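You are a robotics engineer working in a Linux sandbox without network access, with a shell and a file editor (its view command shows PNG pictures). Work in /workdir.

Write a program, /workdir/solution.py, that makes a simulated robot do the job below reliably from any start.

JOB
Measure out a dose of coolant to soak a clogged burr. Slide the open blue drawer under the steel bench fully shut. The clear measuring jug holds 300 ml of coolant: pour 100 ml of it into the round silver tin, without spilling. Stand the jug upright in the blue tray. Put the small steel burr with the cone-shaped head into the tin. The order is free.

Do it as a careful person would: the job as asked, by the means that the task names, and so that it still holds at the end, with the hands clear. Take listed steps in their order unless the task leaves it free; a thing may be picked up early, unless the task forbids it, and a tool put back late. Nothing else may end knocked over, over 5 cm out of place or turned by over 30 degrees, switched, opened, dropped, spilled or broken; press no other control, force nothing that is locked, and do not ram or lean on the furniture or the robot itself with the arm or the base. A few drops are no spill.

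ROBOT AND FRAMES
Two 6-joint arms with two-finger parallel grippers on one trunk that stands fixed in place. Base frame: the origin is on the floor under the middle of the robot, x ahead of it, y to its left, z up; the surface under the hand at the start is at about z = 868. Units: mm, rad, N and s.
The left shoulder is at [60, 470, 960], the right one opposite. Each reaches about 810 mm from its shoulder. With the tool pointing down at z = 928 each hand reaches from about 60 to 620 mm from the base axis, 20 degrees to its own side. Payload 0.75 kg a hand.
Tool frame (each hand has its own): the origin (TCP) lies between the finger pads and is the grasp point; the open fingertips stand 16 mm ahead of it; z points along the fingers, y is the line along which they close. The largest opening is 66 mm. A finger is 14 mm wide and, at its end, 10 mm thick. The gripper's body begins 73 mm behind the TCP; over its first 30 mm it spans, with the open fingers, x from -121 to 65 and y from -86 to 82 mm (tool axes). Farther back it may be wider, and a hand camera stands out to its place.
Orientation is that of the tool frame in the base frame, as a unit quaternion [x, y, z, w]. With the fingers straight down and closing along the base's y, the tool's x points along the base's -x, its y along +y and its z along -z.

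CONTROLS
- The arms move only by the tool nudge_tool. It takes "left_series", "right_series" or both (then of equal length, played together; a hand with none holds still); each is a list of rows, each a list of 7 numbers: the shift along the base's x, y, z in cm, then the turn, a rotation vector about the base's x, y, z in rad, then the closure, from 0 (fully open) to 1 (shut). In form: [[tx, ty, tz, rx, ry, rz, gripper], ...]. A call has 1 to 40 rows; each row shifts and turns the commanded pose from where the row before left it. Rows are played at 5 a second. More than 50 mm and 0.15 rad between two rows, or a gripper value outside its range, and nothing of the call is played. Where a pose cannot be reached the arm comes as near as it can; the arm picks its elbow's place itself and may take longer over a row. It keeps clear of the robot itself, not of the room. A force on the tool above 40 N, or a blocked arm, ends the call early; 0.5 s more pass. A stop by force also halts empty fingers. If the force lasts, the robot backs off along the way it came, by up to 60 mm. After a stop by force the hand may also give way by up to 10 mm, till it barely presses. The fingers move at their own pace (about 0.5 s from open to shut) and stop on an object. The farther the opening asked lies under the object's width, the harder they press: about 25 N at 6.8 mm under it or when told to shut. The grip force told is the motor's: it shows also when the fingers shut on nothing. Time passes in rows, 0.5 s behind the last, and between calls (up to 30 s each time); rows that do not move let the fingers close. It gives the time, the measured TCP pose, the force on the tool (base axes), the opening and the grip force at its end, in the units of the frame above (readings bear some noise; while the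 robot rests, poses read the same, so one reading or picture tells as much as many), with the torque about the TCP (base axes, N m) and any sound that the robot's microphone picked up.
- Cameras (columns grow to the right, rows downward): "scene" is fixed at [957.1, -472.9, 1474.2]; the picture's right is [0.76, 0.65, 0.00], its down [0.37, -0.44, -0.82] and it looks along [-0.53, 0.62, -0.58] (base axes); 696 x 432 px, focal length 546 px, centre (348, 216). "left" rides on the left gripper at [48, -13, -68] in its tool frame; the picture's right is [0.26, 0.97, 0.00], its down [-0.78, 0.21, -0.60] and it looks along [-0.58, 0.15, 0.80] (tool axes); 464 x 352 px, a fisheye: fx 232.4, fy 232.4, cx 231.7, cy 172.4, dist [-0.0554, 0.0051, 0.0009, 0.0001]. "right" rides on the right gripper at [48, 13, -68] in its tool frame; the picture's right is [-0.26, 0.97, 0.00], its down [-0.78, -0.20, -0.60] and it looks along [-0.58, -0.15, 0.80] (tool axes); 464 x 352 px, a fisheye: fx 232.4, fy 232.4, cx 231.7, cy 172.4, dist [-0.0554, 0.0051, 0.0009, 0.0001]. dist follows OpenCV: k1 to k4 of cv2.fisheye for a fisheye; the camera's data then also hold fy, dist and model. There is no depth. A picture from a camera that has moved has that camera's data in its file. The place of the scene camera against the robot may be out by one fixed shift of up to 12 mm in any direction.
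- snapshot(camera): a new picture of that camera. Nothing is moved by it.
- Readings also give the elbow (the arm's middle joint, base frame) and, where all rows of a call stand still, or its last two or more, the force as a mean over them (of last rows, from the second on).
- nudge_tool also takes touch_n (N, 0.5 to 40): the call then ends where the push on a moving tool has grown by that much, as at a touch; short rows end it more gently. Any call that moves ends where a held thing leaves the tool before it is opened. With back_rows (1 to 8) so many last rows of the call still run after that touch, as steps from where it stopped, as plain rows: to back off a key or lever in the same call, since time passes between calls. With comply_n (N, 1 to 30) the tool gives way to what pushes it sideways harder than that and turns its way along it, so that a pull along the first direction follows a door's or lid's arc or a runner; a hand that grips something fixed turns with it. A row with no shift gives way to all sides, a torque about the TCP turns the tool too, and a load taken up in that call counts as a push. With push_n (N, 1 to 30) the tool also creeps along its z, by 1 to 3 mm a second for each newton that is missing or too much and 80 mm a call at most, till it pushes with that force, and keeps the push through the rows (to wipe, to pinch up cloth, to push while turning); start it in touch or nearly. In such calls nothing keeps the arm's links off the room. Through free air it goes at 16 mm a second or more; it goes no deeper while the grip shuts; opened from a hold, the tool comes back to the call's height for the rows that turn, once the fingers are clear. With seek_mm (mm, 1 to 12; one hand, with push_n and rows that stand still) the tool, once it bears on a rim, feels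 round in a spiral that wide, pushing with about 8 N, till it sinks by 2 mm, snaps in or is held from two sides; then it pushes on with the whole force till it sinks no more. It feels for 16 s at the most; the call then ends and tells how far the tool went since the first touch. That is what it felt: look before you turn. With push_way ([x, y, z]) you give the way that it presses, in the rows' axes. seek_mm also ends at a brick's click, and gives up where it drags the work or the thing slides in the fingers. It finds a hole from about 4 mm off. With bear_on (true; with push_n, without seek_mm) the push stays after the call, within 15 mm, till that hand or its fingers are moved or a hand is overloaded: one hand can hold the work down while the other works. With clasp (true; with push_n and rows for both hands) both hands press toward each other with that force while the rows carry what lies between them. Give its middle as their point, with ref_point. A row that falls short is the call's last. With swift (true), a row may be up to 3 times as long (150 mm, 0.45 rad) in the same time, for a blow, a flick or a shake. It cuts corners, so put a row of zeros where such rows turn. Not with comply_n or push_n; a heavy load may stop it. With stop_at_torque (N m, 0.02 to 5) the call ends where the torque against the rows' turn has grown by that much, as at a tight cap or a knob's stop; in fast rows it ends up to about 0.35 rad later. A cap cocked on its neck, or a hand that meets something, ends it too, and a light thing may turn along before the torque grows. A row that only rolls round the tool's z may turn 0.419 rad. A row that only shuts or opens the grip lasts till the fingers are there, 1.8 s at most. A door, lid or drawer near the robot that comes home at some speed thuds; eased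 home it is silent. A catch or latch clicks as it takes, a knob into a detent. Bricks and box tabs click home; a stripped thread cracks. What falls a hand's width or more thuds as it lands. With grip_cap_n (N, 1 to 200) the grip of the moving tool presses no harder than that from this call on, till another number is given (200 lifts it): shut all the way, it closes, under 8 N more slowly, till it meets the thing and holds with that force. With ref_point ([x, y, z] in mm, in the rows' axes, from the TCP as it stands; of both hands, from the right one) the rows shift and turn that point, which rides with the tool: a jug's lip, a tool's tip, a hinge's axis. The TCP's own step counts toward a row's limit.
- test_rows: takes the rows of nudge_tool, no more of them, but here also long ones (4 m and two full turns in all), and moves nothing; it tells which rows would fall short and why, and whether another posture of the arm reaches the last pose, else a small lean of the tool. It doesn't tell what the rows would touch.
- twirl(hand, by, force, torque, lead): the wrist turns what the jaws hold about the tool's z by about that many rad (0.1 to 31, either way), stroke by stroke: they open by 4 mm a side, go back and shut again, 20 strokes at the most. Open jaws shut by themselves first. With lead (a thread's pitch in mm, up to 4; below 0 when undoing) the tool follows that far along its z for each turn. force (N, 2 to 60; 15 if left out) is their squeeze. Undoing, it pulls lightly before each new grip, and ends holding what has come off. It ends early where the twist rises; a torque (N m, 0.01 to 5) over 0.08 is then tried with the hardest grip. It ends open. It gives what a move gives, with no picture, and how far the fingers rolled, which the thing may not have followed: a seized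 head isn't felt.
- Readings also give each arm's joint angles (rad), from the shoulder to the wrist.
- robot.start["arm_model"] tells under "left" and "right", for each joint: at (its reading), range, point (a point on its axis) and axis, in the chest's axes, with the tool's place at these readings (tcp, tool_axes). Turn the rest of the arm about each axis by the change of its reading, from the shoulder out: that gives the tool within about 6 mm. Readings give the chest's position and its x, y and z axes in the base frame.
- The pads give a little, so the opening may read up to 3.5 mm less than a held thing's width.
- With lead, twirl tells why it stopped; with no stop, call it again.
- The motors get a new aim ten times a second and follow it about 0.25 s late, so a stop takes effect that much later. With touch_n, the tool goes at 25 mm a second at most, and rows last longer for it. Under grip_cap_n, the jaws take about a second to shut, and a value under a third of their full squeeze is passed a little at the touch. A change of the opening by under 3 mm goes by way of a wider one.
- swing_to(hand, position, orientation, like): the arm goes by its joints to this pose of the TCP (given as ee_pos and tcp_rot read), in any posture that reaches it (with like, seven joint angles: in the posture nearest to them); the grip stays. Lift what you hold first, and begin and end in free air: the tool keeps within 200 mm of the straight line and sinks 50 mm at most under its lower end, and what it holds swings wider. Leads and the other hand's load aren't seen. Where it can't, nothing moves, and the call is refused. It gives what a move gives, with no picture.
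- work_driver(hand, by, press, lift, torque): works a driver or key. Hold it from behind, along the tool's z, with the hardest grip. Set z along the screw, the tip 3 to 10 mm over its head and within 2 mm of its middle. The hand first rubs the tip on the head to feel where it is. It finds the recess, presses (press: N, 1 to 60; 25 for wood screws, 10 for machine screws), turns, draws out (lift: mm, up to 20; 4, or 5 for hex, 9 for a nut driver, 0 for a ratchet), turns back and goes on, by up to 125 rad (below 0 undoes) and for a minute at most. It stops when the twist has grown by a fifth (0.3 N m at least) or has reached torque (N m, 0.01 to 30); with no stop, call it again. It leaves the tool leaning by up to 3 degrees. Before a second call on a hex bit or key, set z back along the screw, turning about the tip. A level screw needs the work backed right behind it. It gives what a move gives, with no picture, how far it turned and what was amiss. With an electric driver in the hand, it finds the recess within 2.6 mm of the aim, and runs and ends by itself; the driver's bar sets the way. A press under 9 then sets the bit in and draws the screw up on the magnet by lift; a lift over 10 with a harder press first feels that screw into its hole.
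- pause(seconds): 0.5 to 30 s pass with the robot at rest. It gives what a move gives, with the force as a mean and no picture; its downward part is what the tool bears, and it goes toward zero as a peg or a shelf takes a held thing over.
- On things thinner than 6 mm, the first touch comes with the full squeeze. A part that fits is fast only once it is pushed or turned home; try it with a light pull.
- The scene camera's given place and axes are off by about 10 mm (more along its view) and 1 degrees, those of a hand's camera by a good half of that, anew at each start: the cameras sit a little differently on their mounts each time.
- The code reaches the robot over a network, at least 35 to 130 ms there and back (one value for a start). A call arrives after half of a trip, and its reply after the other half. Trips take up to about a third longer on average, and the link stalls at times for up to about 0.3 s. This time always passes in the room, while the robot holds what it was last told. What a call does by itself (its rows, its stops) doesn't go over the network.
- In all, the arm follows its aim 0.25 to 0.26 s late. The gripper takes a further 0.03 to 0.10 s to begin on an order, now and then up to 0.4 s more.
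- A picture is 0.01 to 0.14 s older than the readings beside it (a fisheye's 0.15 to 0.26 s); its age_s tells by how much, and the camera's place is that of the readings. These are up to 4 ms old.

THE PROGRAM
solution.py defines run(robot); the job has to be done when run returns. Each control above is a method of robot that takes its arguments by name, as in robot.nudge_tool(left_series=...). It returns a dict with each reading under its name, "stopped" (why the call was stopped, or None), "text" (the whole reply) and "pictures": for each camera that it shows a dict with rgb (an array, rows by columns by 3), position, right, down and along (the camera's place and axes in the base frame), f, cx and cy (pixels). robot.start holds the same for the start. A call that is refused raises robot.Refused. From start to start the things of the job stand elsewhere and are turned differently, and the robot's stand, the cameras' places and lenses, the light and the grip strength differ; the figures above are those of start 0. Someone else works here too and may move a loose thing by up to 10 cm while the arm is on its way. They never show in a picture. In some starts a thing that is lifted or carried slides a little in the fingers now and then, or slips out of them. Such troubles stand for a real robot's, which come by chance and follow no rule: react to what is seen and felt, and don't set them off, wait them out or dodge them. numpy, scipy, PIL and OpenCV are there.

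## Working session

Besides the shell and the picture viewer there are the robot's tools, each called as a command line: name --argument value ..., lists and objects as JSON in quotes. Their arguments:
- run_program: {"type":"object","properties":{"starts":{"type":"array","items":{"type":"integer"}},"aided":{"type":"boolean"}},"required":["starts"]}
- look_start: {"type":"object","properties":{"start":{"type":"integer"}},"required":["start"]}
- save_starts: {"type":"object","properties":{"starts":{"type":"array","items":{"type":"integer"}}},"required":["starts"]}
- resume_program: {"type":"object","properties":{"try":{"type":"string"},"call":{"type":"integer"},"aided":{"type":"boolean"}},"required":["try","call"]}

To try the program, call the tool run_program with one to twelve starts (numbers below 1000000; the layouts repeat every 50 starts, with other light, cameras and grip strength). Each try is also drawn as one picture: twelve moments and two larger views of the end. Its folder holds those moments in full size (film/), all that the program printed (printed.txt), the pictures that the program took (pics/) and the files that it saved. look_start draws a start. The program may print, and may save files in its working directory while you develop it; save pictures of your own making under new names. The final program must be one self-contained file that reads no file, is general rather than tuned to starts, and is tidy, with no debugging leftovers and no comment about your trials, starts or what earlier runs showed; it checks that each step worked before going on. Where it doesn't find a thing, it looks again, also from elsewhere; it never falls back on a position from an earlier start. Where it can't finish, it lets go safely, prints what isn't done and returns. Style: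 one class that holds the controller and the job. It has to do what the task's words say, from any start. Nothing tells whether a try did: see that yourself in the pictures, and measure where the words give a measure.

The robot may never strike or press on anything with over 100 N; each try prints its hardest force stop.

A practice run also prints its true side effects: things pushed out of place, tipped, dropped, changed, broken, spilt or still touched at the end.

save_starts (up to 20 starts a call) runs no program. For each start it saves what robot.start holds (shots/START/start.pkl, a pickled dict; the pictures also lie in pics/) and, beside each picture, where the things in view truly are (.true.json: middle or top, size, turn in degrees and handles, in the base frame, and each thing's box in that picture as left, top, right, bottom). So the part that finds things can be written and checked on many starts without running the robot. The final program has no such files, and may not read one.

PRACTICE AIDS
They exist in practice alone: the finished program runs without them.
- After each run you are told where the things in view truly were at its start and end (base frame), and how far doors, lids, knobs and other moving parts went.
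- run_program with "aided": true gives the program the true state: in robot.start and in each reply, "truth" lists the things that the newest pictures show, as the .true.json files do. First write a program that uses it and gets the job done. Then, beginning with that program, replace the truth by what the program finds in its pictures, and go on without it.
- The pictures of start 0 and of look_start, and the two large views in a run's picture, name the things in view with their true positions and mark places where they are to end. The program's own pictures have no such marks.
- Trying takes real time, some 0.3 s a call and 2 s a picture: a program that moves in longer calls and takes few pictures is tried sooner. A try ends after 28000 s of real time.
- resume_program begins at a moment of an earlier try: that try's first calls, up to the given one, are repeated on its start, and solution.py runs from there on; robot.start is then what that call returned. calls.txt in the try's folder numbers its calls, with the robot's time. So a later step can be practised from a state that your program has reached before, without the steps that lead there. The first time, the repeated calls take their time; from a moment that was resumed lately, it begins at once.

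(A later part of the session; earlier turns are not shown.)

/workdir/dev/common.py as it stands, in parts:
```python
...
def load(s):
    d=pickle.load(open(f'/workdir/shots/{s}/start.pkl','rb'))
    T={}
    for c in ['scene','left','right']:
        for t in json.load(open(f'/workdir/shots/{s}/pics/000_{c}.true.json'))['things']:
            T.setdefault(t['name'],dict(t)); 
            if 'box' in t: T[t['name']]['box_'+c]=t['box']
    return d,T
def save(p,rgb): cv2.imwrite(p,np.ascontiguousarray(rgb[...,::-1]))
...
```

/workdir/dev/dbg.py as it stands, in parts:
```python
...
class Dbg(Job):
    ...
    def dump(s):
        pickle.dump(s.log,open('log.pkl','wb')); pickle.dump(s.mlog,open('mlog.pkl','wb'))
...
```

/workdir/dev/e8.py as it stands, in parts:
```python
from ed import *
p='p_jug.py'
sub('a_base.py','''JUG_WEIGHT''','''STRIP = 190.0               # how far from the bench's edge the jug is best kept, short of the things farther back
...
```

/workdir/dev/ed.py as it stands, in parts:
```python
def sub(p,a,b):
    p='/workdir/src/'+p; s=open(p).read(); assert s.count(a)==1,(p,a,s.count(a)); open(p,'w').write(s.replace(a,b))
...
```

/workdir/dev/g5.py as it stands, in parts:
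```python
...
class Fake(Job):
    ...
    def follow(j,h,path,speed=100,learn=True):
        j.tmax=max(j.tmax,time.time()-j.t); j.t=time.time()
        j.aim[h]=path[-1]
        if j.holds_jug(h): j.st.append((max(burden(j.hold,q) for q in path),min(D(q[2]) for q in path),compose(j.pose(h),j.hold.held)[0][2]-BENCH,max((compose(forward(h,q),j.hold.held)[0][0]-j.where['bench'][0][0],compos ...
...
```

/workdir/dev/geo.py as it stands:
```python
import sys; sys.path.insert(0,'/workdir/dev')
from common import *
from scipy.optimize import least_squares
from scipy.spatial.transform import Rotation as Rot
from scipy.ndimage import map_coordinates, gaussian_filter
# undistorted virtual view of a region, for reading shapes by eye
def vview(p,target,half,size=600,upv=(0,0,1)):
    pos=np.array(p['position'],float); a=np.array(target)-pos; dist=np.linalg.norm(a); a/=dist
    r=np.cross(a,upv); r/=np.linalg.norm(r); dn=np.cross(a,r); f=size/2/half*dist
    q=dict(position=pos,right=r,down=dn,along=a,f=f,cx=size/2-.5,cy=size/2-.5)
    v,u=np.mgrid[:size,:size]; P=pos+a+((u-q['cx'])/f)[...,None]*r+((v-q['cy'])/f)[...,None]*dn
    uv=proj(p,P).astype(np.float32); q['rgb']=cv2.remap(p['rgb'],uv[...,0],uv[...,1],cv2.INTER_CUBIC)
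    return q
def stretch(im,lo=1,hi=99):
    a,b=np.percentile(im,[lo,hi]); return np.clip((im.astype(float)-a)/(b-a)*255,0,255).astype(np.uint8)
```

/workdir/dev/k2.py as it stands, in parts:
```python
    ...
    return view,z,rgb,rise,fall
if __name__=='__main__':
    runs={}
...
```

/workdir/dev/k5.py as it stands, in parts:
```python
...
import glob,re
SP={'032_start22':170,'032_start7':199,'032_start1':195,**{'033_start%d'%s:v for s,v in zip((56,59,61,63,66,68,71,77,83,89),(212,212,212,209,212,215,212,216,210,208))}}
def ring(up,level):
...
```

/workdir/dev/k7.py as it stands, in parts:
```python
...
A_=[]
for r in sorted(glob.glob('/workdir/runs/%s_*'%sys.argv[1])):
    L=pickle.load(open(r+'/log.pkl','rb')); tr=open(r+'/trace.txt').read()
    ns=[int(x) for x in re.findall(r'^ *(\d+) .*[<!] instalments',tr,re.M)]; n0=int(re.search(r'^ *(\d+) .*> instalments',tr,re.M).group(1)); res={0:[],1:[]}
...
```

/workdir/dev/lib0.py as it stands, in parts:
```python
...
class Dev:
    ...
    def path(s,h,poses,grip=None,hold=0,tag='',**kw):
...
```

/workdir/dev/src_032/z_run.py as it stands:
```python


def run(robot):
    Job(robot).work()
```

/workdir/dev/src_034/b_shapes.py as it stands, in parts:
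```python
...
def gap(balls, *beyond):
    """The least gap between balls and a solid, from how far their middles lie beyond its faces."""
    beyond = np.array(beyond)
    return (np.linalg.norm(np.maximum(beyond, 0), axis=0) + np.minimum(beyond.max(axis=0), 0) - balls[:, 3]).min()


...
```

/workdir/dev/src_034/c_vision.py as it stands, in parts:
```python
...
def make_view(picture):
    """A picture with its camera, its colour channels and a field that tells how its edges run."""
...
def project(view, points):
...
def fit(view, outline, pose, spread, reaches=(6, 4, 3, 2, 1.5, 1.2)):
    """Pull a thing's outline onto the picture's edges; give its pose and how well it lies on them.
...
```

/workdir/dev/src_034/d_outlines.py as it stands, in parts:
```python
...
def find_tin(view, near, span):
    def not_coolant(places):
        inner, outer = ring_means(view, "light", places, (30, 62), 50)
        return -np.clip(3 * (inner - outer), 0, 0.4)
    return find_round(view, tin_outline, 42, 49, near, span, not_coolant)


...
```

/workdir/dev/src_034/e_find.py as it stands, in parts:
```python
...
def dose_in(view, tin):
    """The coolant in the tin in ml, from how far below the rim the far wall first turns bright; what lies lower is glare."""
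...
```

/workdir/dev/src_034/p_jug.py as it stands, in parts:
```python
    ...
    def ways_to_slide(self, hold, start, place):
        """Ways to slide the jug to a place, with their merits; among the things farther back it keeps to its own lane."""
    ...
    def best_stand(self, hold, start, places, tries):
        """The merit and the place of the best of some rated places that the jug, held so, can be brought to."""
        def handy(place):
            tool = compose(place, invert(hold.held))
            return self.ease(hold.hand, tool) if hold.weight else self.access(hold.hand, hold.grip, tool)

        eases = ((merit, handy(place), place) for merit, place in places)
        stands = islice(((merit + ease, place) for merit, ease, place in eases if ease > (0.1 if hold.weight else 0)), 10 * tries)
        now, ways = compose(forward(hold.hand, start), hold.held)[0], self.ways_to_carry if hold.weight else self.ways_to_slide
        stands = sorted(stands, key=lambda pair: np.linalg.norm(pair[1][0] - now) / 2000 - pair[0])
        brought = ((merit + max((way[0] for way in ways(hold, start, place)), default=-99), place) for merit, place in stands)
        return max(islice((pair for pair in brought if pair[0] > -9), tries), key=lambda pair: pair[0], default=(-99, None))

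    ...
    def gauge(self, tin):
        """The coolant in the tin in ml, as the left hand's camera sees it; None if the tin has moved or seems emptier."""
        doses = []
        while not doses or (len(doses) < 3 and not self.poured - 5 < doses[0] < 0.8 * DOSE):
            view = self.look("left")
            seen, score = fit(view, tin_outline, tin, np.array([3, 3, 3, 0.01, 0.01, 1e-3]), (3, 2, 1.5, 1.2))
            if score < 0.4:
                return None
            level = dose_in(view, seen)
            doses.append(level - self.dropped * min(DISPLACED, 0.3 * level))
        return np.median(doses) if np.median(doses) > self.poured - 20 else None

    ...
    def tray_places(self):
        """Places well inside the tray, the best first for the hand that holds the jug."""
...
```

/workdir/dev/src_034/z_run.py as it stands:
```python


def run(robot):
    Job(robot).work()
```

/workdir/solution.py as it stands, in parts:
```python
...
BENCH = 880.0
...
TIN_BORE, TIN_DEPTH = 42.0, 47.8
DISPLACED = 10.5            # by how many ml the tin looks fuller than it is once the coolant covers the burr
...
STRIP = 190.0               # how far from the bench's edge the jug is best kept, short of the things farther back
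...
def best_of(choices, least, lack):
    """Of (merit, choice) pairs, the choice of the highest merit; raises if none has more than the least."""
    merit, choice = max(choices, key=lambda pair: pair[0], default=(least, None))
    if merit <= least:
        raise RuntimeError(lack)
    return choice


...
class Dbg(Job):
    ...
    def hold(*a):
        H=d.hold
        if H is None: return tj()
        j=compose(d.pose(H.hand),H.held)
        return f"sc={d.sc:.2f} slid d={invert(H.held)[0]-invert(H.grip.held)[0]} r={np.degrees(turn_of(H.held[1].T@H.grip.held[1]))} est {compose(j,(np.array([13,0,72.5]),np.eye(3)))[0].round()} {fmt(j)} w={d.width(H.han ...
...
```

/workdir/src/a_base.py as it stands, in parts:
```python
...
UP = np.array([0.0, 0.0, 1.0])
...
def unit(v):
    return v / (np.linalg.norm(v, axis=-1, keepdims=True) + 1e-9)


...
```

```bash
cd /workdir; cd dev; cat > k8.py <<'EOF'
from vis import *
import re
SP={**{'033_start%d'%s:v for s,v in zip((56,59,61,63,66,68,71,77,83,89),(212,212,212,209,212,215,212,216,210,208))},**{'035_start%d'%s:v for s,v in zip((72,76,69,80,84,88),(193,201,202,200,198,204))}}
if not os.path.exists('k8.pkl'):
    D=[]
    for r,sp in SP.items():
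        L={e['n']:e for e in pickle.load(open('/workdir/runs/'+r+'/log.pkl','rb'))}; G=pickle.load(open('/workdir/runs/'+r+'/gauge.pkl','rb'))
        for k,g in enumerate(G[-6:]):
            e=L[g['n']]; D.append(dict(g,run=r,true=300-sp,again=k>=3,pic=e['pic'],read=e['read']))
    pickle.dump(D,open('k8.pkl','wb'))
D=pickle.load(open('k8.pkl','rb'))
for d in D:
    v=make_view(d['pic']); v['eye'],v['axes']=d['eye'],d['axes']; d['v']=v
def report(name,f,show=False):
    R={}
    for d in D: R.setdefault((d['again'],d['run']),[]).append(f(d)-d['true'])
    a=np.array([np.median(v) for k,v in R.items() if not k[0]]); b=np.array([np.median(v) for k,v in R.items() if k[0]])
    print('%-14s first %.1f sd %.1f | again %.1f sd %.1f | mean sd %.1f'%(name,a.mean(),a.std(),b.mean(),b.std(),((a+b)/2).std()))
    if show: print(a-a.mean()); print(b-b.mean())
if __name__=='__main__':
    report('as run',lambda d:d['val'],True)
    def elev(d):
        e=(d['eye']-d['tin'][0]-49*d['tin'][1][:,2]); return np.degrees(np.arcsin(unit(e)@d['tin'][1][:,2])),np.degrees(np.arcsin(unit(e)[2])),np.linalg.norm(e)
    print(np.array([elev(d) for d in D[2::6]]).T); print(np.array([elev(d) for d in D[5::6]]).T)
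    for sp in (1e-4,0.01,0.02,0.05,0.2):
        def f(d):
            p=(d['tin'][0]+49*(d['tin'][1][:,2]-UP),np.eye(3)); p,s=fit(d['v'],tin_outline,p,np.array([20,20,10,sp,sp,1e-3]),(3,2,1.5,1.2,1.2,1)); return dose_in(d['v'],p)
        report('tilt sd %g'%sp,f,sp in(1e-4,0.2))
EOF
python k8.py
```

```text
as run         first 10.6 sd 3.6 | again 8.1 sd 3.0 | mean sd 2.9
[-0.9  0.4 -1.1  3.2 -3.1 -0.1 -1.9  3.6 -0.   0.7 -9.5  3.5  3.5  2.4 -5.3  4.8]
[-1.1 -2.3 -2.6 -1.7 -6.2  3.8 -0.2  4.4 -2.9 -0.  -1.9  1.7  3.9 -0.  -0.2  5.4]
[[ 40.1  35.6  36.9  35.   40.9  32.5  39.5  31.9  38.   32.7  42.9  39.   38.1  38.5  37.8  34.9]
 [ 40.4  36.4  37.8  35.7  41.8  33.4  39.8  33.3  39.1  33.4  40.   39.3  38.7  39.   38.   35.7]
 [284.5 258.6 276.2 291.  273.2 365.8 285.7 318.5 283.  323.6 283.  269.8 279.  276.3 276.1 278.3]]
[[ 42.6  41.   39.9  39.5  44.7  36.5  43.4  37.6  42.9  37.   44.3  41.5  41.7  42.   41.3  38.7]
 [ 40.6  39.   38.5  37.1  42.4  35.   41.   35.8  39.8  35.7  41.2  40.1  39.7  39.7  39.3  36.7]
 [288.  270.1 281.6 296.2 275.7 376.4 286.6 327.4 290.4 333.9 291.4 273.9 283.9 285.4 278.6 281.3]]
tilt sd 0.0001 first 10.4 sd 2.7 | again 12.7 sd 2.4 | mean sd 2.2
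[-0.6 -1.2 -1.8  4.7 -4.8 -1.1 -0.8  1.7 -1.3 -0.6 -1.4  2.5  3.2  2.1 -4.5  3.8]
[ 0.1 -3.  -3.9 -0.7 -2.6  2.3  1.5  3.5 -1.1 -0.9 -0.3 -1.   1.2  0.  -1.1  6. ]
tilt sd 0.01   first 10.2 sd 2.7 | again 12.7 sd 2.3 | mean sd 2.2
tilt sd 0.02   first 9.9 sd 2.7 | again 12.3 sd 2.2 | mean sd 2.1
tilt sd 0.05   first 8.2 sd 3.1 | again 9.8 sd 2.3 | mean sd 2.2
tilt sd 0.2    first 6.7 sd 3.6 | again 8.5 sd 2.6 | mean sd 2.5
[-0.9  2.6  1.   3.3 -4.9 -0.7 -4.   0.1 -3.4 -0.8 -2.6  5.4  5.   4.6 -6.7  2. ]
[-1.5 -2.5 -3.8 -0.3 -3.6  2.6 -0.5  4.1 -2.7  0.8 -0.7 -0.2  3.2  0.2 -0.6  5.3]
```

```bash
cd /workdir/dev; cat > e_tmp.py <<'EOF'
from ed import *
sub('p_jug.py','''        doses = []
        while not doses''','''        doses, standing = [], (tin[0] + TIN_DEPTH * (tin[1][:, 2] - UP), np.eye(3))
        while not doses''')
sub('p_jug.py','fit(view, tin_outline, tin, np.array([3, 3, 3, 0.01','fit(view, tin_outline, standing, np.array([3, 3, 3, 0.01')
sub('p_jug.py','''            level = dose_in(view, seen)
            doses.append(level - self.dropped * min(DISPLACED, 0.3 * level))
''','''            seeming = dose_in(view, seen)
            doses.append(seeming - self.dropped * min(DISPLACED, 0.3 * seeming))
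''')
EOF
python e_tmp.py; cat > k9.py <<'EOF'
from k8 import *
S=[]
def f(d):
    tin=d['tin']; p,s=fit(d['v'],tin_outline,(tin[0]+TIN_DEPTH*(tin[1][:,2]-UP),np.eye(3)),np.array([3,3,3,.01,.01,1e-3]),(3,2,1.5,1.2)); S.append(s); return dose_in(d['v'],p)
report('final',f,True); print(min(S))
EOF
python k9.py; cd ..; dev/build.sh src/z_run.py; python -m pyflakes solution.py 2>&1 | head; awk 'length>130' solution.py | wc -l; awk '{ if (length>m) m=length } END {print m}' solution.py; grep -n -i "trial\|start [0-9]\|run [0-9]\|debug\|open(\|truth\|pickle" solution.py; python - <<'EOF'
import ast,re
s=open('/workdir/solution.py').read(); t=ast.parse(s)
names=[n.name for n in ast.walk(t) if isinstance(n,ast.FunctionDef)]+[x.id for n in t.body if isinstance(n,ast.Assign) for g in n.targets for x in ast.walk(g) if isinstance(x,ast.Name)]
print('unused:',[n for n in set(names) if len(re.findall(r'\b%s\b'%n,s))<2]); print('classes',[n.name for n in t.body if isinstance(n,ast.ClassDef)])
EOF
```

```text
final          first 9.9 sd 2.6 | again 12.4 sd 2.2 | mean sd 2.0
[-0.6 -0.6 -1.6  4.2 -4.6 -1.4 -1.   1.3 -1.6 -0.5 -1.3  3.1  3.5  1.7 -4.5  3.9]
[-0.  -2.6 -3.7 -0.8 -2.5  2.3  1.9  3.8 -0.4 -1.1 -0.7 -0.9  0.9  0.1 -0.8  4.6]
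0.7110531822125659
1802 solution.py
python3.13: No module named pyflakes
4
138
unused: ['__init__']
classes ['Job']
```

```bash
cd /workdir; awk 'length>128 {print FILENAME": "$0}' src/*.py
```

```text
src/b_shapes.py:         return min(gap(balls, np.hypot(x, y) - 48 - 0.085 * z, z - 145), gap(balls, np.abs(x - 13) - 87, np.abs(y) - 12, z - 145))
src/n_looking.py:             target = np.mean(known, axis=0) if len(known) == len(names) else np.array([520, 200 * np.sin(2 * count) - 120, BENCH])
src/o_drawer_burr.py:         """The tool's pose with the fingertips on the bench astride the burr, so far along it, leaning away from what stands near."""
src/p_jug.py:         """As access to the handle, but to lift the jug there and to see its foot; from about 0.1 on the arm carries it freely."""
src/p_jug.py:         spots = (np.array([x, y, BENCH]) for x in self.where["bench"][0][0] + np.arange(80, STRIP + 20, 30) for y in range(-260, 221, 30))
src/p_jug.py:         stands = islice(((merit + ease, place) for merit, ease, place in eases if ease > (0.1 if hold.weight else 0)), 10 * tries)
src/p_jug.py:             self.follow(hand, best_of(self.ways_to_slide(hold, start, place), -9, "there is no free way for the jug"), 40, learn=False)
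src/p_jug.py:             place = best_of([self.best_stand(self.hold, self.aim["left"], self.tray_places(), 12)], -9, "the tray is out of reach")
```

```bash
cd /workdir/dev; cat > e_tmp.py <<'EOF'
from ed import *
sub('b_shapes.py','z - 145), gap(balls, np.abs(x - 13)','z - 145),\n                   gap(balls, np.abs(x - 13)')
sub('n_looking.py','''            target = np.mean(known, axis=0) if len(known) == len(names) else np.array([520, 200 * np.sin(2 * count) - 120, BENCH])
''','''            roaming = np.array([520, 200 * np.sin(2 * count) - 120, BENCH])
            target = np.mean(known, axis=0) if len(known) == len(names) else roaming
''')
sub('o_drawer_burr.py',"The tool's pose with the fingertips on the bench astride the burr, so far along it, leaning away from what stands near.","The tool's pose with the fingertips astride the burr, so far along it, leaning away from what stands near.")
sub('p_jug.py',"As access to the handle, but to lift the jug there and to see its foot; from about 0.1 on the arm carries it freely.","As access to the handle, but to lift the jug there and see its foot; from 0.1 on the arm carries it freely.")
sub('p_jug.py','''        spots = (np.array([x, y, BENCH]) for x in self.where["bench"][0][0] + np.arange(80, STRIP + 20, 30) for y in range(-260, 221, 30))
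''','''        depths = self.where["bench"][0][0] + np.arange(80, STRIP + 20, 30)
        spots = (np.array([x, y, BENCH]) for x in depths for y in range(-260, 221, 30))
''')
sub('p_jug.py','''        eases = ((merit, handy(place), place) for merit, place in places)
        stands = islice(((merit + ease, place) for merit, ease, place in eases if ease > (0.1 if hold.weight else 0)), 10 * tries)
''','''        eases, least = ((merit, handy(place), place) for merit, place in places), 0.1 if hold.weight else 0
        stands = islice(((merit + ease, place) for merit, ease, place in eases if ease > least), 10 * tries)
''')
sub('p_jug.py','''            self.follow(hand, best_of(self.ways_to_slide(hold, start, place), -9, "there is no free way for the jug"), 40, learn=False)
''','''            path = best_of(self.ways_to_slide(hold, start, place), -9, "there is no free way for the jug")
            self.follow(hand, path, 40, learn=False)
''')
sub('p_jug.py','''            place = best_of([self.best_stand(self.hold, self.aim["left"], self.tray_places(), 12)], -9, "the tray is out of reach")
''','''            stand = self.best_stand(self.hold, self.aim["left"], self.tray_places(), 12)
            place = best_of([stand], -9, "the tray is out of reach")
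''')
EOF
python e_tmp.py; cd ..; dev/build.sh src/z_run.py; rm -rf dev/src_036; cp -r src dev/src_036; cp solution.py dev/final_036.py; (cd dev; timeout 500 python g5.py 3 7 2>&1 | tail -4 | cut -c1-250); cmp solution.py dev/final_036.py
```

```text
1807 solution.py
3 R55r~ 10.0/62 ~(139,-140,-180) R50h 10.2/98 >(121,-436,-106) H8 b10.1 POUR 60/4 q59 >(110,10,180) H9 b11.8 L50h 11.6/69 >(270,243,-169) H6 b11.5 room61 5s/1
7 R50h 12.2/76 >(158,-346,-84) H6 b12.1 POUR 70/4 q63 >(110,-20,180) H5 b10.7 L50h 11.6/66 >(238,233,124) H7 b11.5 room61 5s/2
```

run_program --starts '[40,41,42,43,44,45,46,47,48,49]' --aided false

```text
start 40: the program ran to its end; ended at 514 s after 332 calls; force stops 0; side effects: none; picture: runs/036_start40/film.png
truly, at the start (base frame, mm): left bench drawer middle [391.0, 150.0, 780.0], slid to 60.0 (shut 0.0, open 360.0); measuring jug middle [445.0, -120.0, 952.0], turned 6.0 degrees; offcut tin middle [483.0, -265.0, 905.0], turned -156.0 degrees; raw tray top [598.0, 211.0, 884.0], turned 62.0 degrees; cone burr middle [413.0, -350.0, 885.0], turned -90.0 degrees; blue parts tray middle [598.0, 211.0, 900.0], turned 62.0 degrees; index card middle [615.0, -270.0, 881.0], turned -96.0 degrees
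truly, at the end (base frame, mm): left bench drawer middle [451.0, 150.0, 780.0], slid to -0.0 (shut 0.0, open 360.0); measuring jug middle [576.0, 163.0, 956.0], turned 95.0 degrees; offcut tin middle [483.0, -265.0, 905.0], turned -156.0 degrees; raw tray top [598.0, 211.0, 884.0], turned 62.0 degrees; plug gauge middle [620.0, -525.0, 887.0], turned -70.0 degrees; index card middle [615.0, -270.0, 881.0], turned -96.0 degrees; blue parts tray middle [598.0, 211.0, 900.0], turned 62.0 degrees
truly, parts that move: left bench drawer slides from 0 (shut) to 360 (open) mm: 60 at the start, -0 to 60 on the way, -0 at the end; right bench drawer slides from 0 (shut) to 360 (open) mm: 0 at the start, 0 to 0 on the way, 0 at the end; near spindle switch turns from 0 (shut) to 80 (open) degrees: 0 at the start, 0 to 0 on the way, 0 at the end; bleed button slides from 0 (shut) to 4 (open) mm: -0 at the start, -0 to -0 on the way, -0 at the end; pressure knob turns from 0 (shut) to 160 (open) degrees: 120 at the start, 120 to 120 on the way, 120 at the end; main air valve turns from 0 (shut) to 90 (open) degrees: 0 at the start, 0 to 0 on the way, 0 at the end
Done; the tin holds about 96 ml.

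start 41: the program ran to its end; ended at 501 s after 344 calls; force stops 0; side effects: none; picture: runs/036_start41/film.png
truly, at the start (base frame, mm): left bench drawer middle [441.0, 250.0, 780.0], slid to 60.0 (shut 0.0, open 360.0); measuring jug middle [542.0, 6.0, 952.0], turned 155.0 degrees; offcut tin middle [432.0, -175.0, 905.0], turned 13.0 degrees; raw tray top [661.0, 362.0, 884.0], turned -131.0 degrees; cone burr middle [463.0, -250.0, 885.0], turned -90.0 degrees; hex key middle [390.0, 120.0, 751.0], turned -90.0 degrees
truly, at the end (base frame, mm): left bench drawer middle [501.0, 250.0, 780.0], slid to -0.0 (shut 0.0, open 360.0); measuring jug middle [642.0, 325.0, 956.0], turned -160.0 degrees; offcut tin middle [434.0, -177.0, 905.0], turned 11.0 degrees; raw tray top [661.0, 362.0, 884.0], turned -131.0 degrees; blue parts tray middle [661.0, 362.0, 900.0], turned -131.0 degrees; right bench drawer middle [501.0, -610.0, 780.0], slid to 0.0 (shut 0.0, open 360.0); plug gauge middle [670.0, -425.0, 887.0], turned -70.0 degrees
truly, parts that move: left bench drawer slides from 0 (shut) to 360 (open) mm: 60 at the start, -0 to 60 on the way, -0 at the end; right bench drawer slides from 0 (shut) to 360 (open) mm: 0 at the start, 0 to 0 on the way, 0 at the end; bleed button slides from 0 (shut) to 4 (open) mm: -0 at the start, -0 to -0 on the way, -0 at the end; pressure knob turns from 0 (shut) to 160 (open) degrees: 120 at the start, 120 to 120 on the way, 120 at the end; main air valve turns from 0 (shut) to 90 (open) degrees: 0 at the start, 0 to 0 on the way, 0 at the end
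Done; the tin holds about 105 ml.

start 42: the program ran to its end; ended at 486 s after 318 calls; force stops 0; side effects: none; picture: runs/036_start42/film.png
truly, at the start (base frame, mm): left bench drawer middle [441.0, 150.0, 780.0], slid to 60.0 (shut 0.0, open 360.0); measuring jug middle [555.0, -112.0, 952.0], turned -175.0 degrees; offcut tin middle [562.0, -273.0, 905.0], turned 83.0 degrees; raw tray top [492.0, 329.0, 884.0], turned 102.0 degrees; cone burr middle [463.0, -350.0, 885.0], turned -90.0 degrees; blue parts tray middle [492.0, 329.0, 900.0], turned 102.0 degrees; hex key middle [390.0, 20.0, 751.0], turned -90.0 degrees
truly, at the end (base frame, mm): left bench drawer middle [501.0, 150.0, 780.0], slid to -0.0 (shut 0.0, open 360.0); measuring jug middle [507.0, 321.0, 956.0], turned 96.0 degrees; offcut tin middle [562.0, -273.0, 905.0], turned 83.0 degrees; raw tray top [492.0, 329.0, 884.0], turned 102.0 degrees; blue parts tray middle [492.0, 329.0, 900.0], turned 102.0 degrees; plug gauge middle [670.0, -525.0, 887.0], turned -70.0 degrees
truly, parts that move: left bench drawer slides from 0 (shut) to 360 (open) mm: 60 at the start, -0 to 60 on the way, -0 at the end; right bench drawer slides from 0 (shut) to 360 (open) mm: 0 at the start, 0 to 0 on the way, 0 at the end; near spindle switch turns from 0 (shut) to 80 (open) degrees: 0 at the start, 0 to 0 on the way, 0 at the end; bleed button slides from 0 (shut) to 4 (open) mm: -0 at the start, -0 to -0 on the way, -0 at the end
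Done; the tin holds about 95 ml.

start 43: the program ran to its end; ended at 615 s after 429 calls; force stops 0; side effects: none; picture: runs/036_start43/film.png
truly, at the start (base frame, mm): left bench drawer middle [441.0, 150.0, 780.0], slid to 60.0 (shut 0.0, open 360.0); measuring jug middle [520.0, -115.0, 952.0], turned -90.0 degrees; offcut tin middle [497.0, -269.0, 905.0], turned 79.0 degrees; raw tray top [532.0, 285.0, 884.0], turned 29.0 degrees; cone burr middle [463.0, -350.0, 885.0], turned -90.0 degrees; blue parts tray middle [532.0, 285.0, 900.0], turned 29.0 degrees; hex key middle [390.0, 20.0, 751.0], turned -90.0 degrees; index card middle [665.0, -270.0, 881.0], turned -96.0 degrees
truly, at the end (base frame, mm): left bench drawer middle [501.0, 150.0, 780.0], slid to -0.0 (shut 0.0, open 360.0); measuring jug middle [551.0, 250.0, 956.0], turned -175.0 degrees; offcut tin middle [495.0, -270.0, 905.0], turned 79.0 degrees; raw tray top [532.0, 285.0, 884.0], turned 29.0 degrees; blue parts tray middle [532.0, 285.0, 900.0], turned 29.0 degrees; plug gauge middle [670.0, -525.0, 887.0], turned -70.0 degrees
truly, parts that move: left bench drawer slides from 0 (shut) to 360 (open) mm: 60 at the start, -0 to 60 on the way, -0 at the end; right bench drawer slides from 0 (shut) to 360 (open) mm: 0 at the start, 0 to 0 on the way, 0 at the end
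Trouble in trying to stand the jug in the tray: the jug has slid far in the fingers
Trouble in trying to stand the jug in the tray: the jug has slid far in the fingers
Done; the tin holds about 101 ml.

start 44: the program ran to its end; ended at 504 s after 331 calls; force stops 0; side effects: none; picture: runs/036_start44/film.png
truly, at the start (base frame, mm): left bench drawer middle [491.0, 200.0, 780.0], slid to 60.0 (shut 0.0, open 360.0); measuring jug middle [547.0, -40.0, 952.0], turned -160.0 degrees; offcut tin middle [580.0, -229.0, 905.0], turned -168.0 degrees; raw tray top [655.0, 293.0, 884.0], turned -52.0 degrees; cone burr middle [513.0, -300.0, 885.0], turned -90.0 degrees; hex key middle [440.0, 70.0, 751.0], turned -90.0 degrees
truly, at the end (base frame, mm): left bench drawer middle [551.0, 200.0, 780.0], slid to -0.0 (shut 0.0, open 360.0); measuring jug middle [650.0, 295.0, 956.0], turned 149.0 degrees; offcut tin middle [580.0, -229.0, 905.0], turned -168.0 degrees; raw tray top [655.0, 293.0, 884.0], turned -52.0 degrees; blue parts tray middle [655.0, 293.0, 900.0], turned -52.0 degrees
truly, parts that move: left bench drawer slides from 0 (shut) to 360 (open) mm: 60 at the start, -0 to 60 on the way, -0 at the end; right bench drawer slides from 0 (shut) to 360 (open) mm: 0 at the start, 0 to 0 on the way, 0 at the end; near spindle switch turns from 0 (shut) to 80 (open) degrees: 0 at the start, 0 to 0 on the way, 0 at the end; bleed button slides from 0 (shut) to 4 (open) mm: -0 at the start, -0 to -0 on the way, -0 at the end; main air valve turns from 0 (shut) to 90 (open) degrees: 0 at the start, 0 to 0 on the way, 0 at the end
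Trouble in trying to pour the dose: the jug has slid far in the fingers
Done; the tin holds about 97 ml.

start 45: the program ran to its end; ended at 526 s after 368 calls; force stops 0; side effects: none; picture: runs/036_start45/film.png
truly, at the start (base frame, mm): left bench drawer middle [491.0, 100.0, 780.0], slid to 60.0 (shut 0.0, open 360.0); measuring jug middle [670.0, -153.0, 952.0], turned 75.0 degrees; offcut tin middle [480.0, -335.0, 905.0], turned -1.0 degrees; raw tray top [582.0, 187.0, 884.0], turned 142.0 degrees; blue parts tray middle [582.0, 187.0, 900.0], turned 142.0 degrees; hex key middle [440.0, -30.0, 751.0], turned -90.0 degrees
truly, at the end (base frame, mm): left bench drawer middle [551.0, 100.0, 780.0], slid to -0.0 (shut 0.0, open 360.0); measuring jug middle [577.0, 178.0, 956.0], turned 170.0 degrees; offcut tin middle [480.0, -335.0, 905.0], turned -1.0 degrees; raw tray top [582.0, 187.0, 884.0], turned 142.0 degrees; blue parts tray middle [582.0, 187.0, 900.0], turned 142.0 degrees
truly, parts that move: left bench drawer slides from 0 (shut) to 360 (open) mm: 60 at the start, -0 to 60 on the way, -0 at the end; right bench drawer slides from 0 (shut) to 360 (open) mm: 0 at the start, 0 to 0 on the way, 0 at the end
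Done; the tin holds about 95 ml.

start 46: the program ran to its end; ended at 576 s after 381 calls; force stops 1, the hardest at 40 N; side effects: none; picture: runs/036_start46/film.png
truly, at the start (base frame, mm): left bench drawer middle [491.0, 100.0, 780.0], slid to 60.0 (shut 0.0, open 360.0); measuring jug middle [628.0, -133.0, 952.0], turned 1.0 degrees; offcut tin middle [510.0, -290.0, 905.0], turned 101.0 degrees; raw tray top [680.0, 253.0, 884.0], turned -124.0 degrees; cone burr middle [513.0, -400.0, 885.0], turned -90.0 degrees; hex key middle [440.0, -30.0, 751.0], turned -90.0 degrees
truly, at the end (base frame, mm): left bench drawer middle [551.0, 100.0, 780.0], slid to -0.0 (shut 0.0, open 360.0); measuring jug middle [663.0, 179.0, 956.0], turned -173.0 degrees; offcut tin middle [512.0, -289.0, 905.0], turned 101.0 degrees; raw tray top [680.0, 253.0, 884.0], turned -124.0 degrees
truly, parts that move: left bench drawer slides from 0 (shut) to 360 (open) mm: 60 at the start, -0 to 60 on the way, -0 at the end; right bench drawer slides from 0 (shut) to 360 (open) mm: 0 at the start, 0 to 0 on the way, 0 at the end; bleed button slides from 0 (shut) to 4 (open) mm: -0 at the start, -0 to -0 on the way, -0 at the end
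Done; the tin holds about 96 ml.

start 47: the program ran to its end; ended at 587 s after 389 calls; force stops 0; side effects: none; picture: runs/036_start47/film.png
truly, at the start (base frame, mm): left bench drawer middle [491.0, 200.0, 780.0], slid to 60.0 (shut 0.0, open 360.0); measuring jug middle [545.0, -75.0, 952.0], turned 121.0 degrees; offcut tin middle [613.0, -282.0, 905.0], turned 79.0 degrees; raw tray top [632.0, 354.0, 884.0], turned -169.0 degrees; cone burr middle [513.0, -300.0, 885.0], turned -90.0 degrees; hex key middle [440.0, 70.0, 751.0], turned -90.0 degrees
truly, at the end (base frame, mm): left bench drawer middle [551.0, 200.0, 780.0], slid to -0.0 (shut 0.0, open 360.0); measuring jug middle [638.0, 292.0, 956.0], turned -178.0 degrees; offcut tin middle [613.0, -282.0, 905.0], turned 79.0 degrees; raw tray top [632.0, 354.0, 884.0], turned -169.0 degrees; blue parts tray middle [632.0, 354.0, 900.0], turned -169.0 degrees
truly, parts that move: left bench drawer slides from 0 (shut) to 360 (open) mm: 60 at the start, -0 to 60 on the way, -0 at the end; right bench drawer slides from 0 (shut) to 360 (open) mm: 0 at the start, 0 to 0 on the way, 0 at the end
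Trouble in trying to pour the dose: there is no free way for the jug
Done; the tin holds about 99 ml.

start 48: the program ran to its end; ended at 550 s after 362 calls; force stops 0; side effects: none; picture: runs/036_start48/film.png
truly, at the start (base frame, mm): left bench drawer middle [441.0, 100.0, 780.0], slid to 60.0 (shut 0.0, open 360.0); measuring jug middle [417.0, -93.0, 952.0], turned 110.0 degrees; offcut tin middle [565.0, -363.0, 905.0], turned 165.0 degrees; raw tray top [598.0, 198.0, 884.0], turned -166.0 degrees; cone burr middle [463.0, -400.0, 885.0], turned -90.0 degrees; hex key middle [390.0, -30.0, 751.0], turned -90.0 degrees; blue parts tray middle [598.0, 198.0, 900.0], turned -166.0 degrees; index card middle [665.0, -320.0, 881.0], turned -96.0 degrees
truly, at the end (base frame, mm): left bench drawer middle [501.0, 100.0, 780.0], slid to -0.0 (shut 0.0, open 360.0); measuring jug middle [599.0, 192.0, 956.0], turned -155.0 degrees; offcut tin middle [565.0, -363.0, 905.0], turned 165.0 degrees; raw tray top [598.0, 198.0, 884.0], turned -166.0 degrees; blue parts tray middle [598.0, 198.0, 900.0], turned -166.0 degrees
truly, parts that move: left bench drawer slides from 0 (shut) to 360 (open) mm: 60 at the start, -0 to 60 on the way, -0 at the end; right bench drawer slides from 0 (shut) to 360 (open) mm: 0 at the start, 0 to 0 on the way, 0 at the end; near spindle switch turns from 0 (shut) to 80 (open) degrees: 0 at the start, 0 to 0 on the way, 0 at the end; bleed button slides from 0 (shut) to 4 (open) mm: -0 at the start, -0 to -0 on the way, -0 at the end
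Done; the tin holds about 100 ml.

start 49: the program ran to its end; ended at 503 s after 318 calls; force stops 0; side effects: none; picture: runs/036_start49/film.png
truly, at the start (base frame, mm): left bench drawer middle [491.0, 150.0, 780.0], slid to 60.0 (shut 0.0, open 360.0); measuring jug middle [494.0, -139.0, 952.0], turned 16.0 degrees; offcut tin middle [605.0, -302.0, 905.0], turned 6.0 degrees; raw tray top [667.0, 289.0, 884.0], turned -117.0 degrees; cone burr middle [513.0, -350.0, 885.0], turned -90.0 degrees; hex key middle [440.0, 20.0, 751.0], turned -90.0 degrees
truly, at the end (base frame, mm): left bench drawer middle [551.0, 150.0, 780.0], slid to -0.0 (shut 0.0, open 360.0); measuring jug middle [644.0, 229.0, 956.0], turned -157.0 degrees; offcut tin middle [603.0, -302.0, 905.0], turned 7.0 degrees; raw tray top [667.0, 289.0, 884.0], turned -117.0 degrees
truly, parts that move: left bench drawer slides from 0 (shut) to 360 (open) mm: 60 at the start, -0 to 60 on the way, -0 at the end; right bench drawer slides from 0 (shut) to 360 (open) mm: 0 at the start, 0 to 0 on the way, 0 at the end; bleed button slides from 0 (shut) to 4 (open) mm: -0 at the start, -0 to -0 on the way, -0 at the end
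Done; the tin holds about 96 ml.
```

```bash
cd /workdir; ls runs/036_start40 runs/036_start40/film | tr '\n' ' '; ls runs/036_start40/pics | head -8 | tr '\n' ' '; cat runs/036_start40/pics/$(ls runs/036_start40/pics | grep json | sed -n 20p) | head -c 600; echo; grep -n -i "stop\|swing" runs/036_start46/calls.txt | head
```

```text
runs/036_start40: calls.txt film film.png pics printed.txt solution.py  runs/036_start40/film: 00_0s.png 01_29s.png 02_56s.png 03_81s.png 04_106s.png 05_138s.png 06_194s.png 07_246s.png 08_306s.png 09_381s.png 10_474s.png 11_514s.png 000_left.json 000_left.png 000_right.json 000_right.png 000_scene.json 000_scene.png 006_right.json 006_right.png {"position": [465.8, -268.1, 1073.8], "right": [0.8078, 0.5799, 0.1053], "down": [0.5248, -0.7889, 0.3195], "along": [0.2684, -0.2029, -0.9417], "f": 232.4, "cx": 231.7, "cy": 172.4, "fy": 232.4, "dist": [-0.0554, 0.0051, 0.0009, 0.0001], "model": "fisheye", "age_s": 0.228}
1:1 1.6 s swing_to
2:2 2.4 s swing_to
46:46 101.5 s swing_to
```

View /workdir/runs/036_start43/film.png

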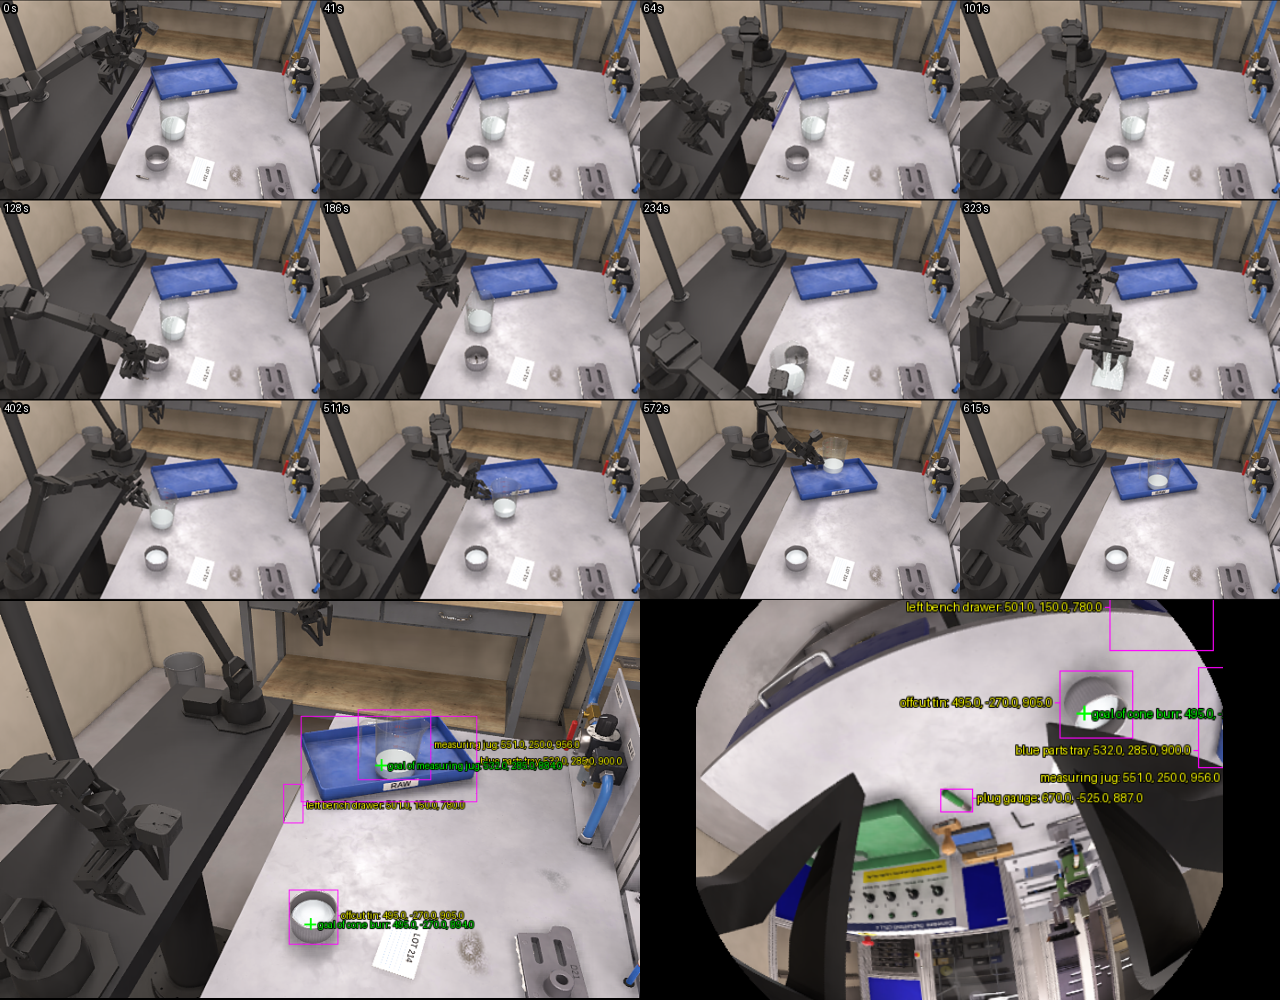

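```bash
cd /workdir/dev; cat > k10.py <<'EOF'
from vis import *
import glob,json,re
from PIL import Image
TIN=json.loads(sys.argv[2]); cols=[]
def pic(f): return dict(json.load(open(f[:-4]+'.json')),rgb=np.array(Image.open(f).convert('RGB')))
def crop(v,p,half):
    c=project(v,p).astype(int); im=np.pad(v['rgb'],((99,99),(99,99),(0,0)))[c[1]+99-half:c[1]+99+half,c[0]+99-half:c[0]+99+half]; return cv2.resize(im,(150,150),interpolation=cv2.INTER_CUBIC)
for s,xy in TIN.items():
    r='/workdir/runs/%s_start%s'%(sys.argv[1],s); tin=np.array([*xy,880.]); F=sorted(glob.glob(r+'/pics/*_*t.png')); J={f:json.load(open(f[:-4]+'.json')) for f in F}
    pos=lambda f:np.array(J[f]['position'])
    # last left picture of the longest run of left pictures from one place = last gauge picture
    Ls=[f for f in F if 'left' in f]; same=lambda a,b:np.linalg.norm(pos(a)-pos(b))<3
    gs=[f for a,b,f in zip(Ls,Ls[1:],Ls[2:]) if same(a,f) and same(b,f) and np.linalg.norm(pos(f)-tin)<420]; g=gs[-1]
    top=[f for f in F if 'right' in f and f<g and np.hypot(*(pos(f)-tin)[:2])<55 and 170<pos(f)[2]-880<260]
    firstleft=[f for f in Ls if same(f,g)][0]; b=[f for f in top if f<firstleft]
    b=min(b,key=lambda f:abs(pos(f)[2]-1080)+np.hypot(*(pos(f)-tin)[:2]))
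    vb,vg=make_view(pic(b)),make_view(pic(g)); pb=find_tin(vb,tin,60)[0]; pg=find_tin(vg,tin,60)[0]
    end=cv2.resize(np.array(Image.open(sorted(glob.glob(r+'/film/*.png'))[-1]).convert('RGB')),(300,186),interpolation=cv2.INTER_AREA)
    t=np.ascontiguousarray(np.vstack([np.hstack([crop(vb,pb[0]+10*UP,75),crop(vg,pg[0]+25*UP,55)]),end])); cv2.putText(t,'start %s'%s,(3,166),0,0.5,(255,255,0),1,cv2.LINE_AA); cols.append(t)
while len(cols)%4: cols.append(0*cols[0])
Image.fromarray(np.vstack([np.hstack(cols[k:k+4]) for k in range(0,len(cols),4)])).save('a.png')
EOF
python k10.py 036 '{"40":[483,-265],"41":[434,-177],"42":[562,-273],"43":[495,-270],"44":[580,-229],"45":[480,-335],"46":[512,-289],"47":[613,-282],"48":[565,-363],"49":[603,-302]}'
```

```text
(no output)
```

View /workdir/dev/a.png

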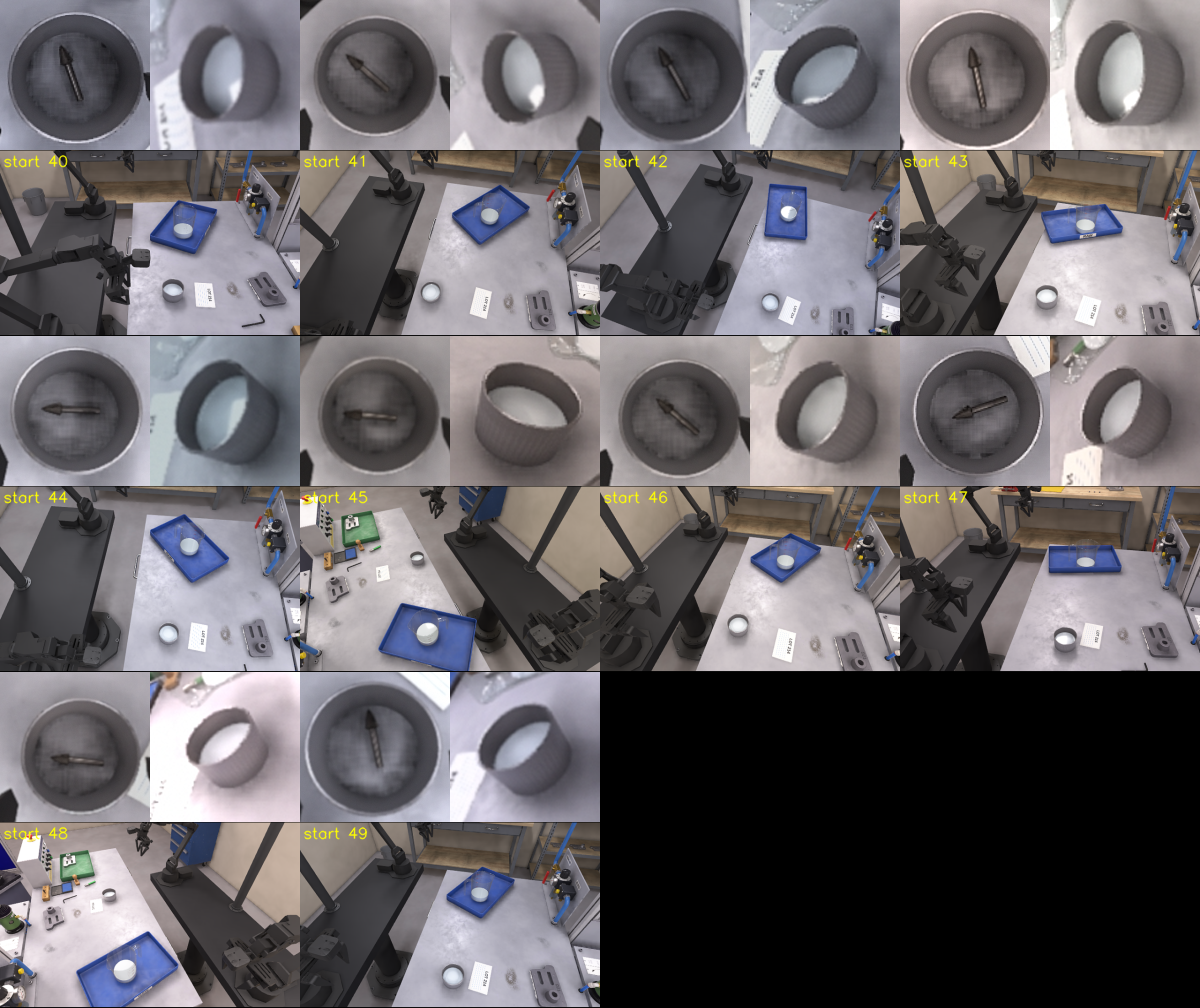

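```bash
cd /workdir; cmp solution.py dev/final_036.py
```

```text
(no output)
```

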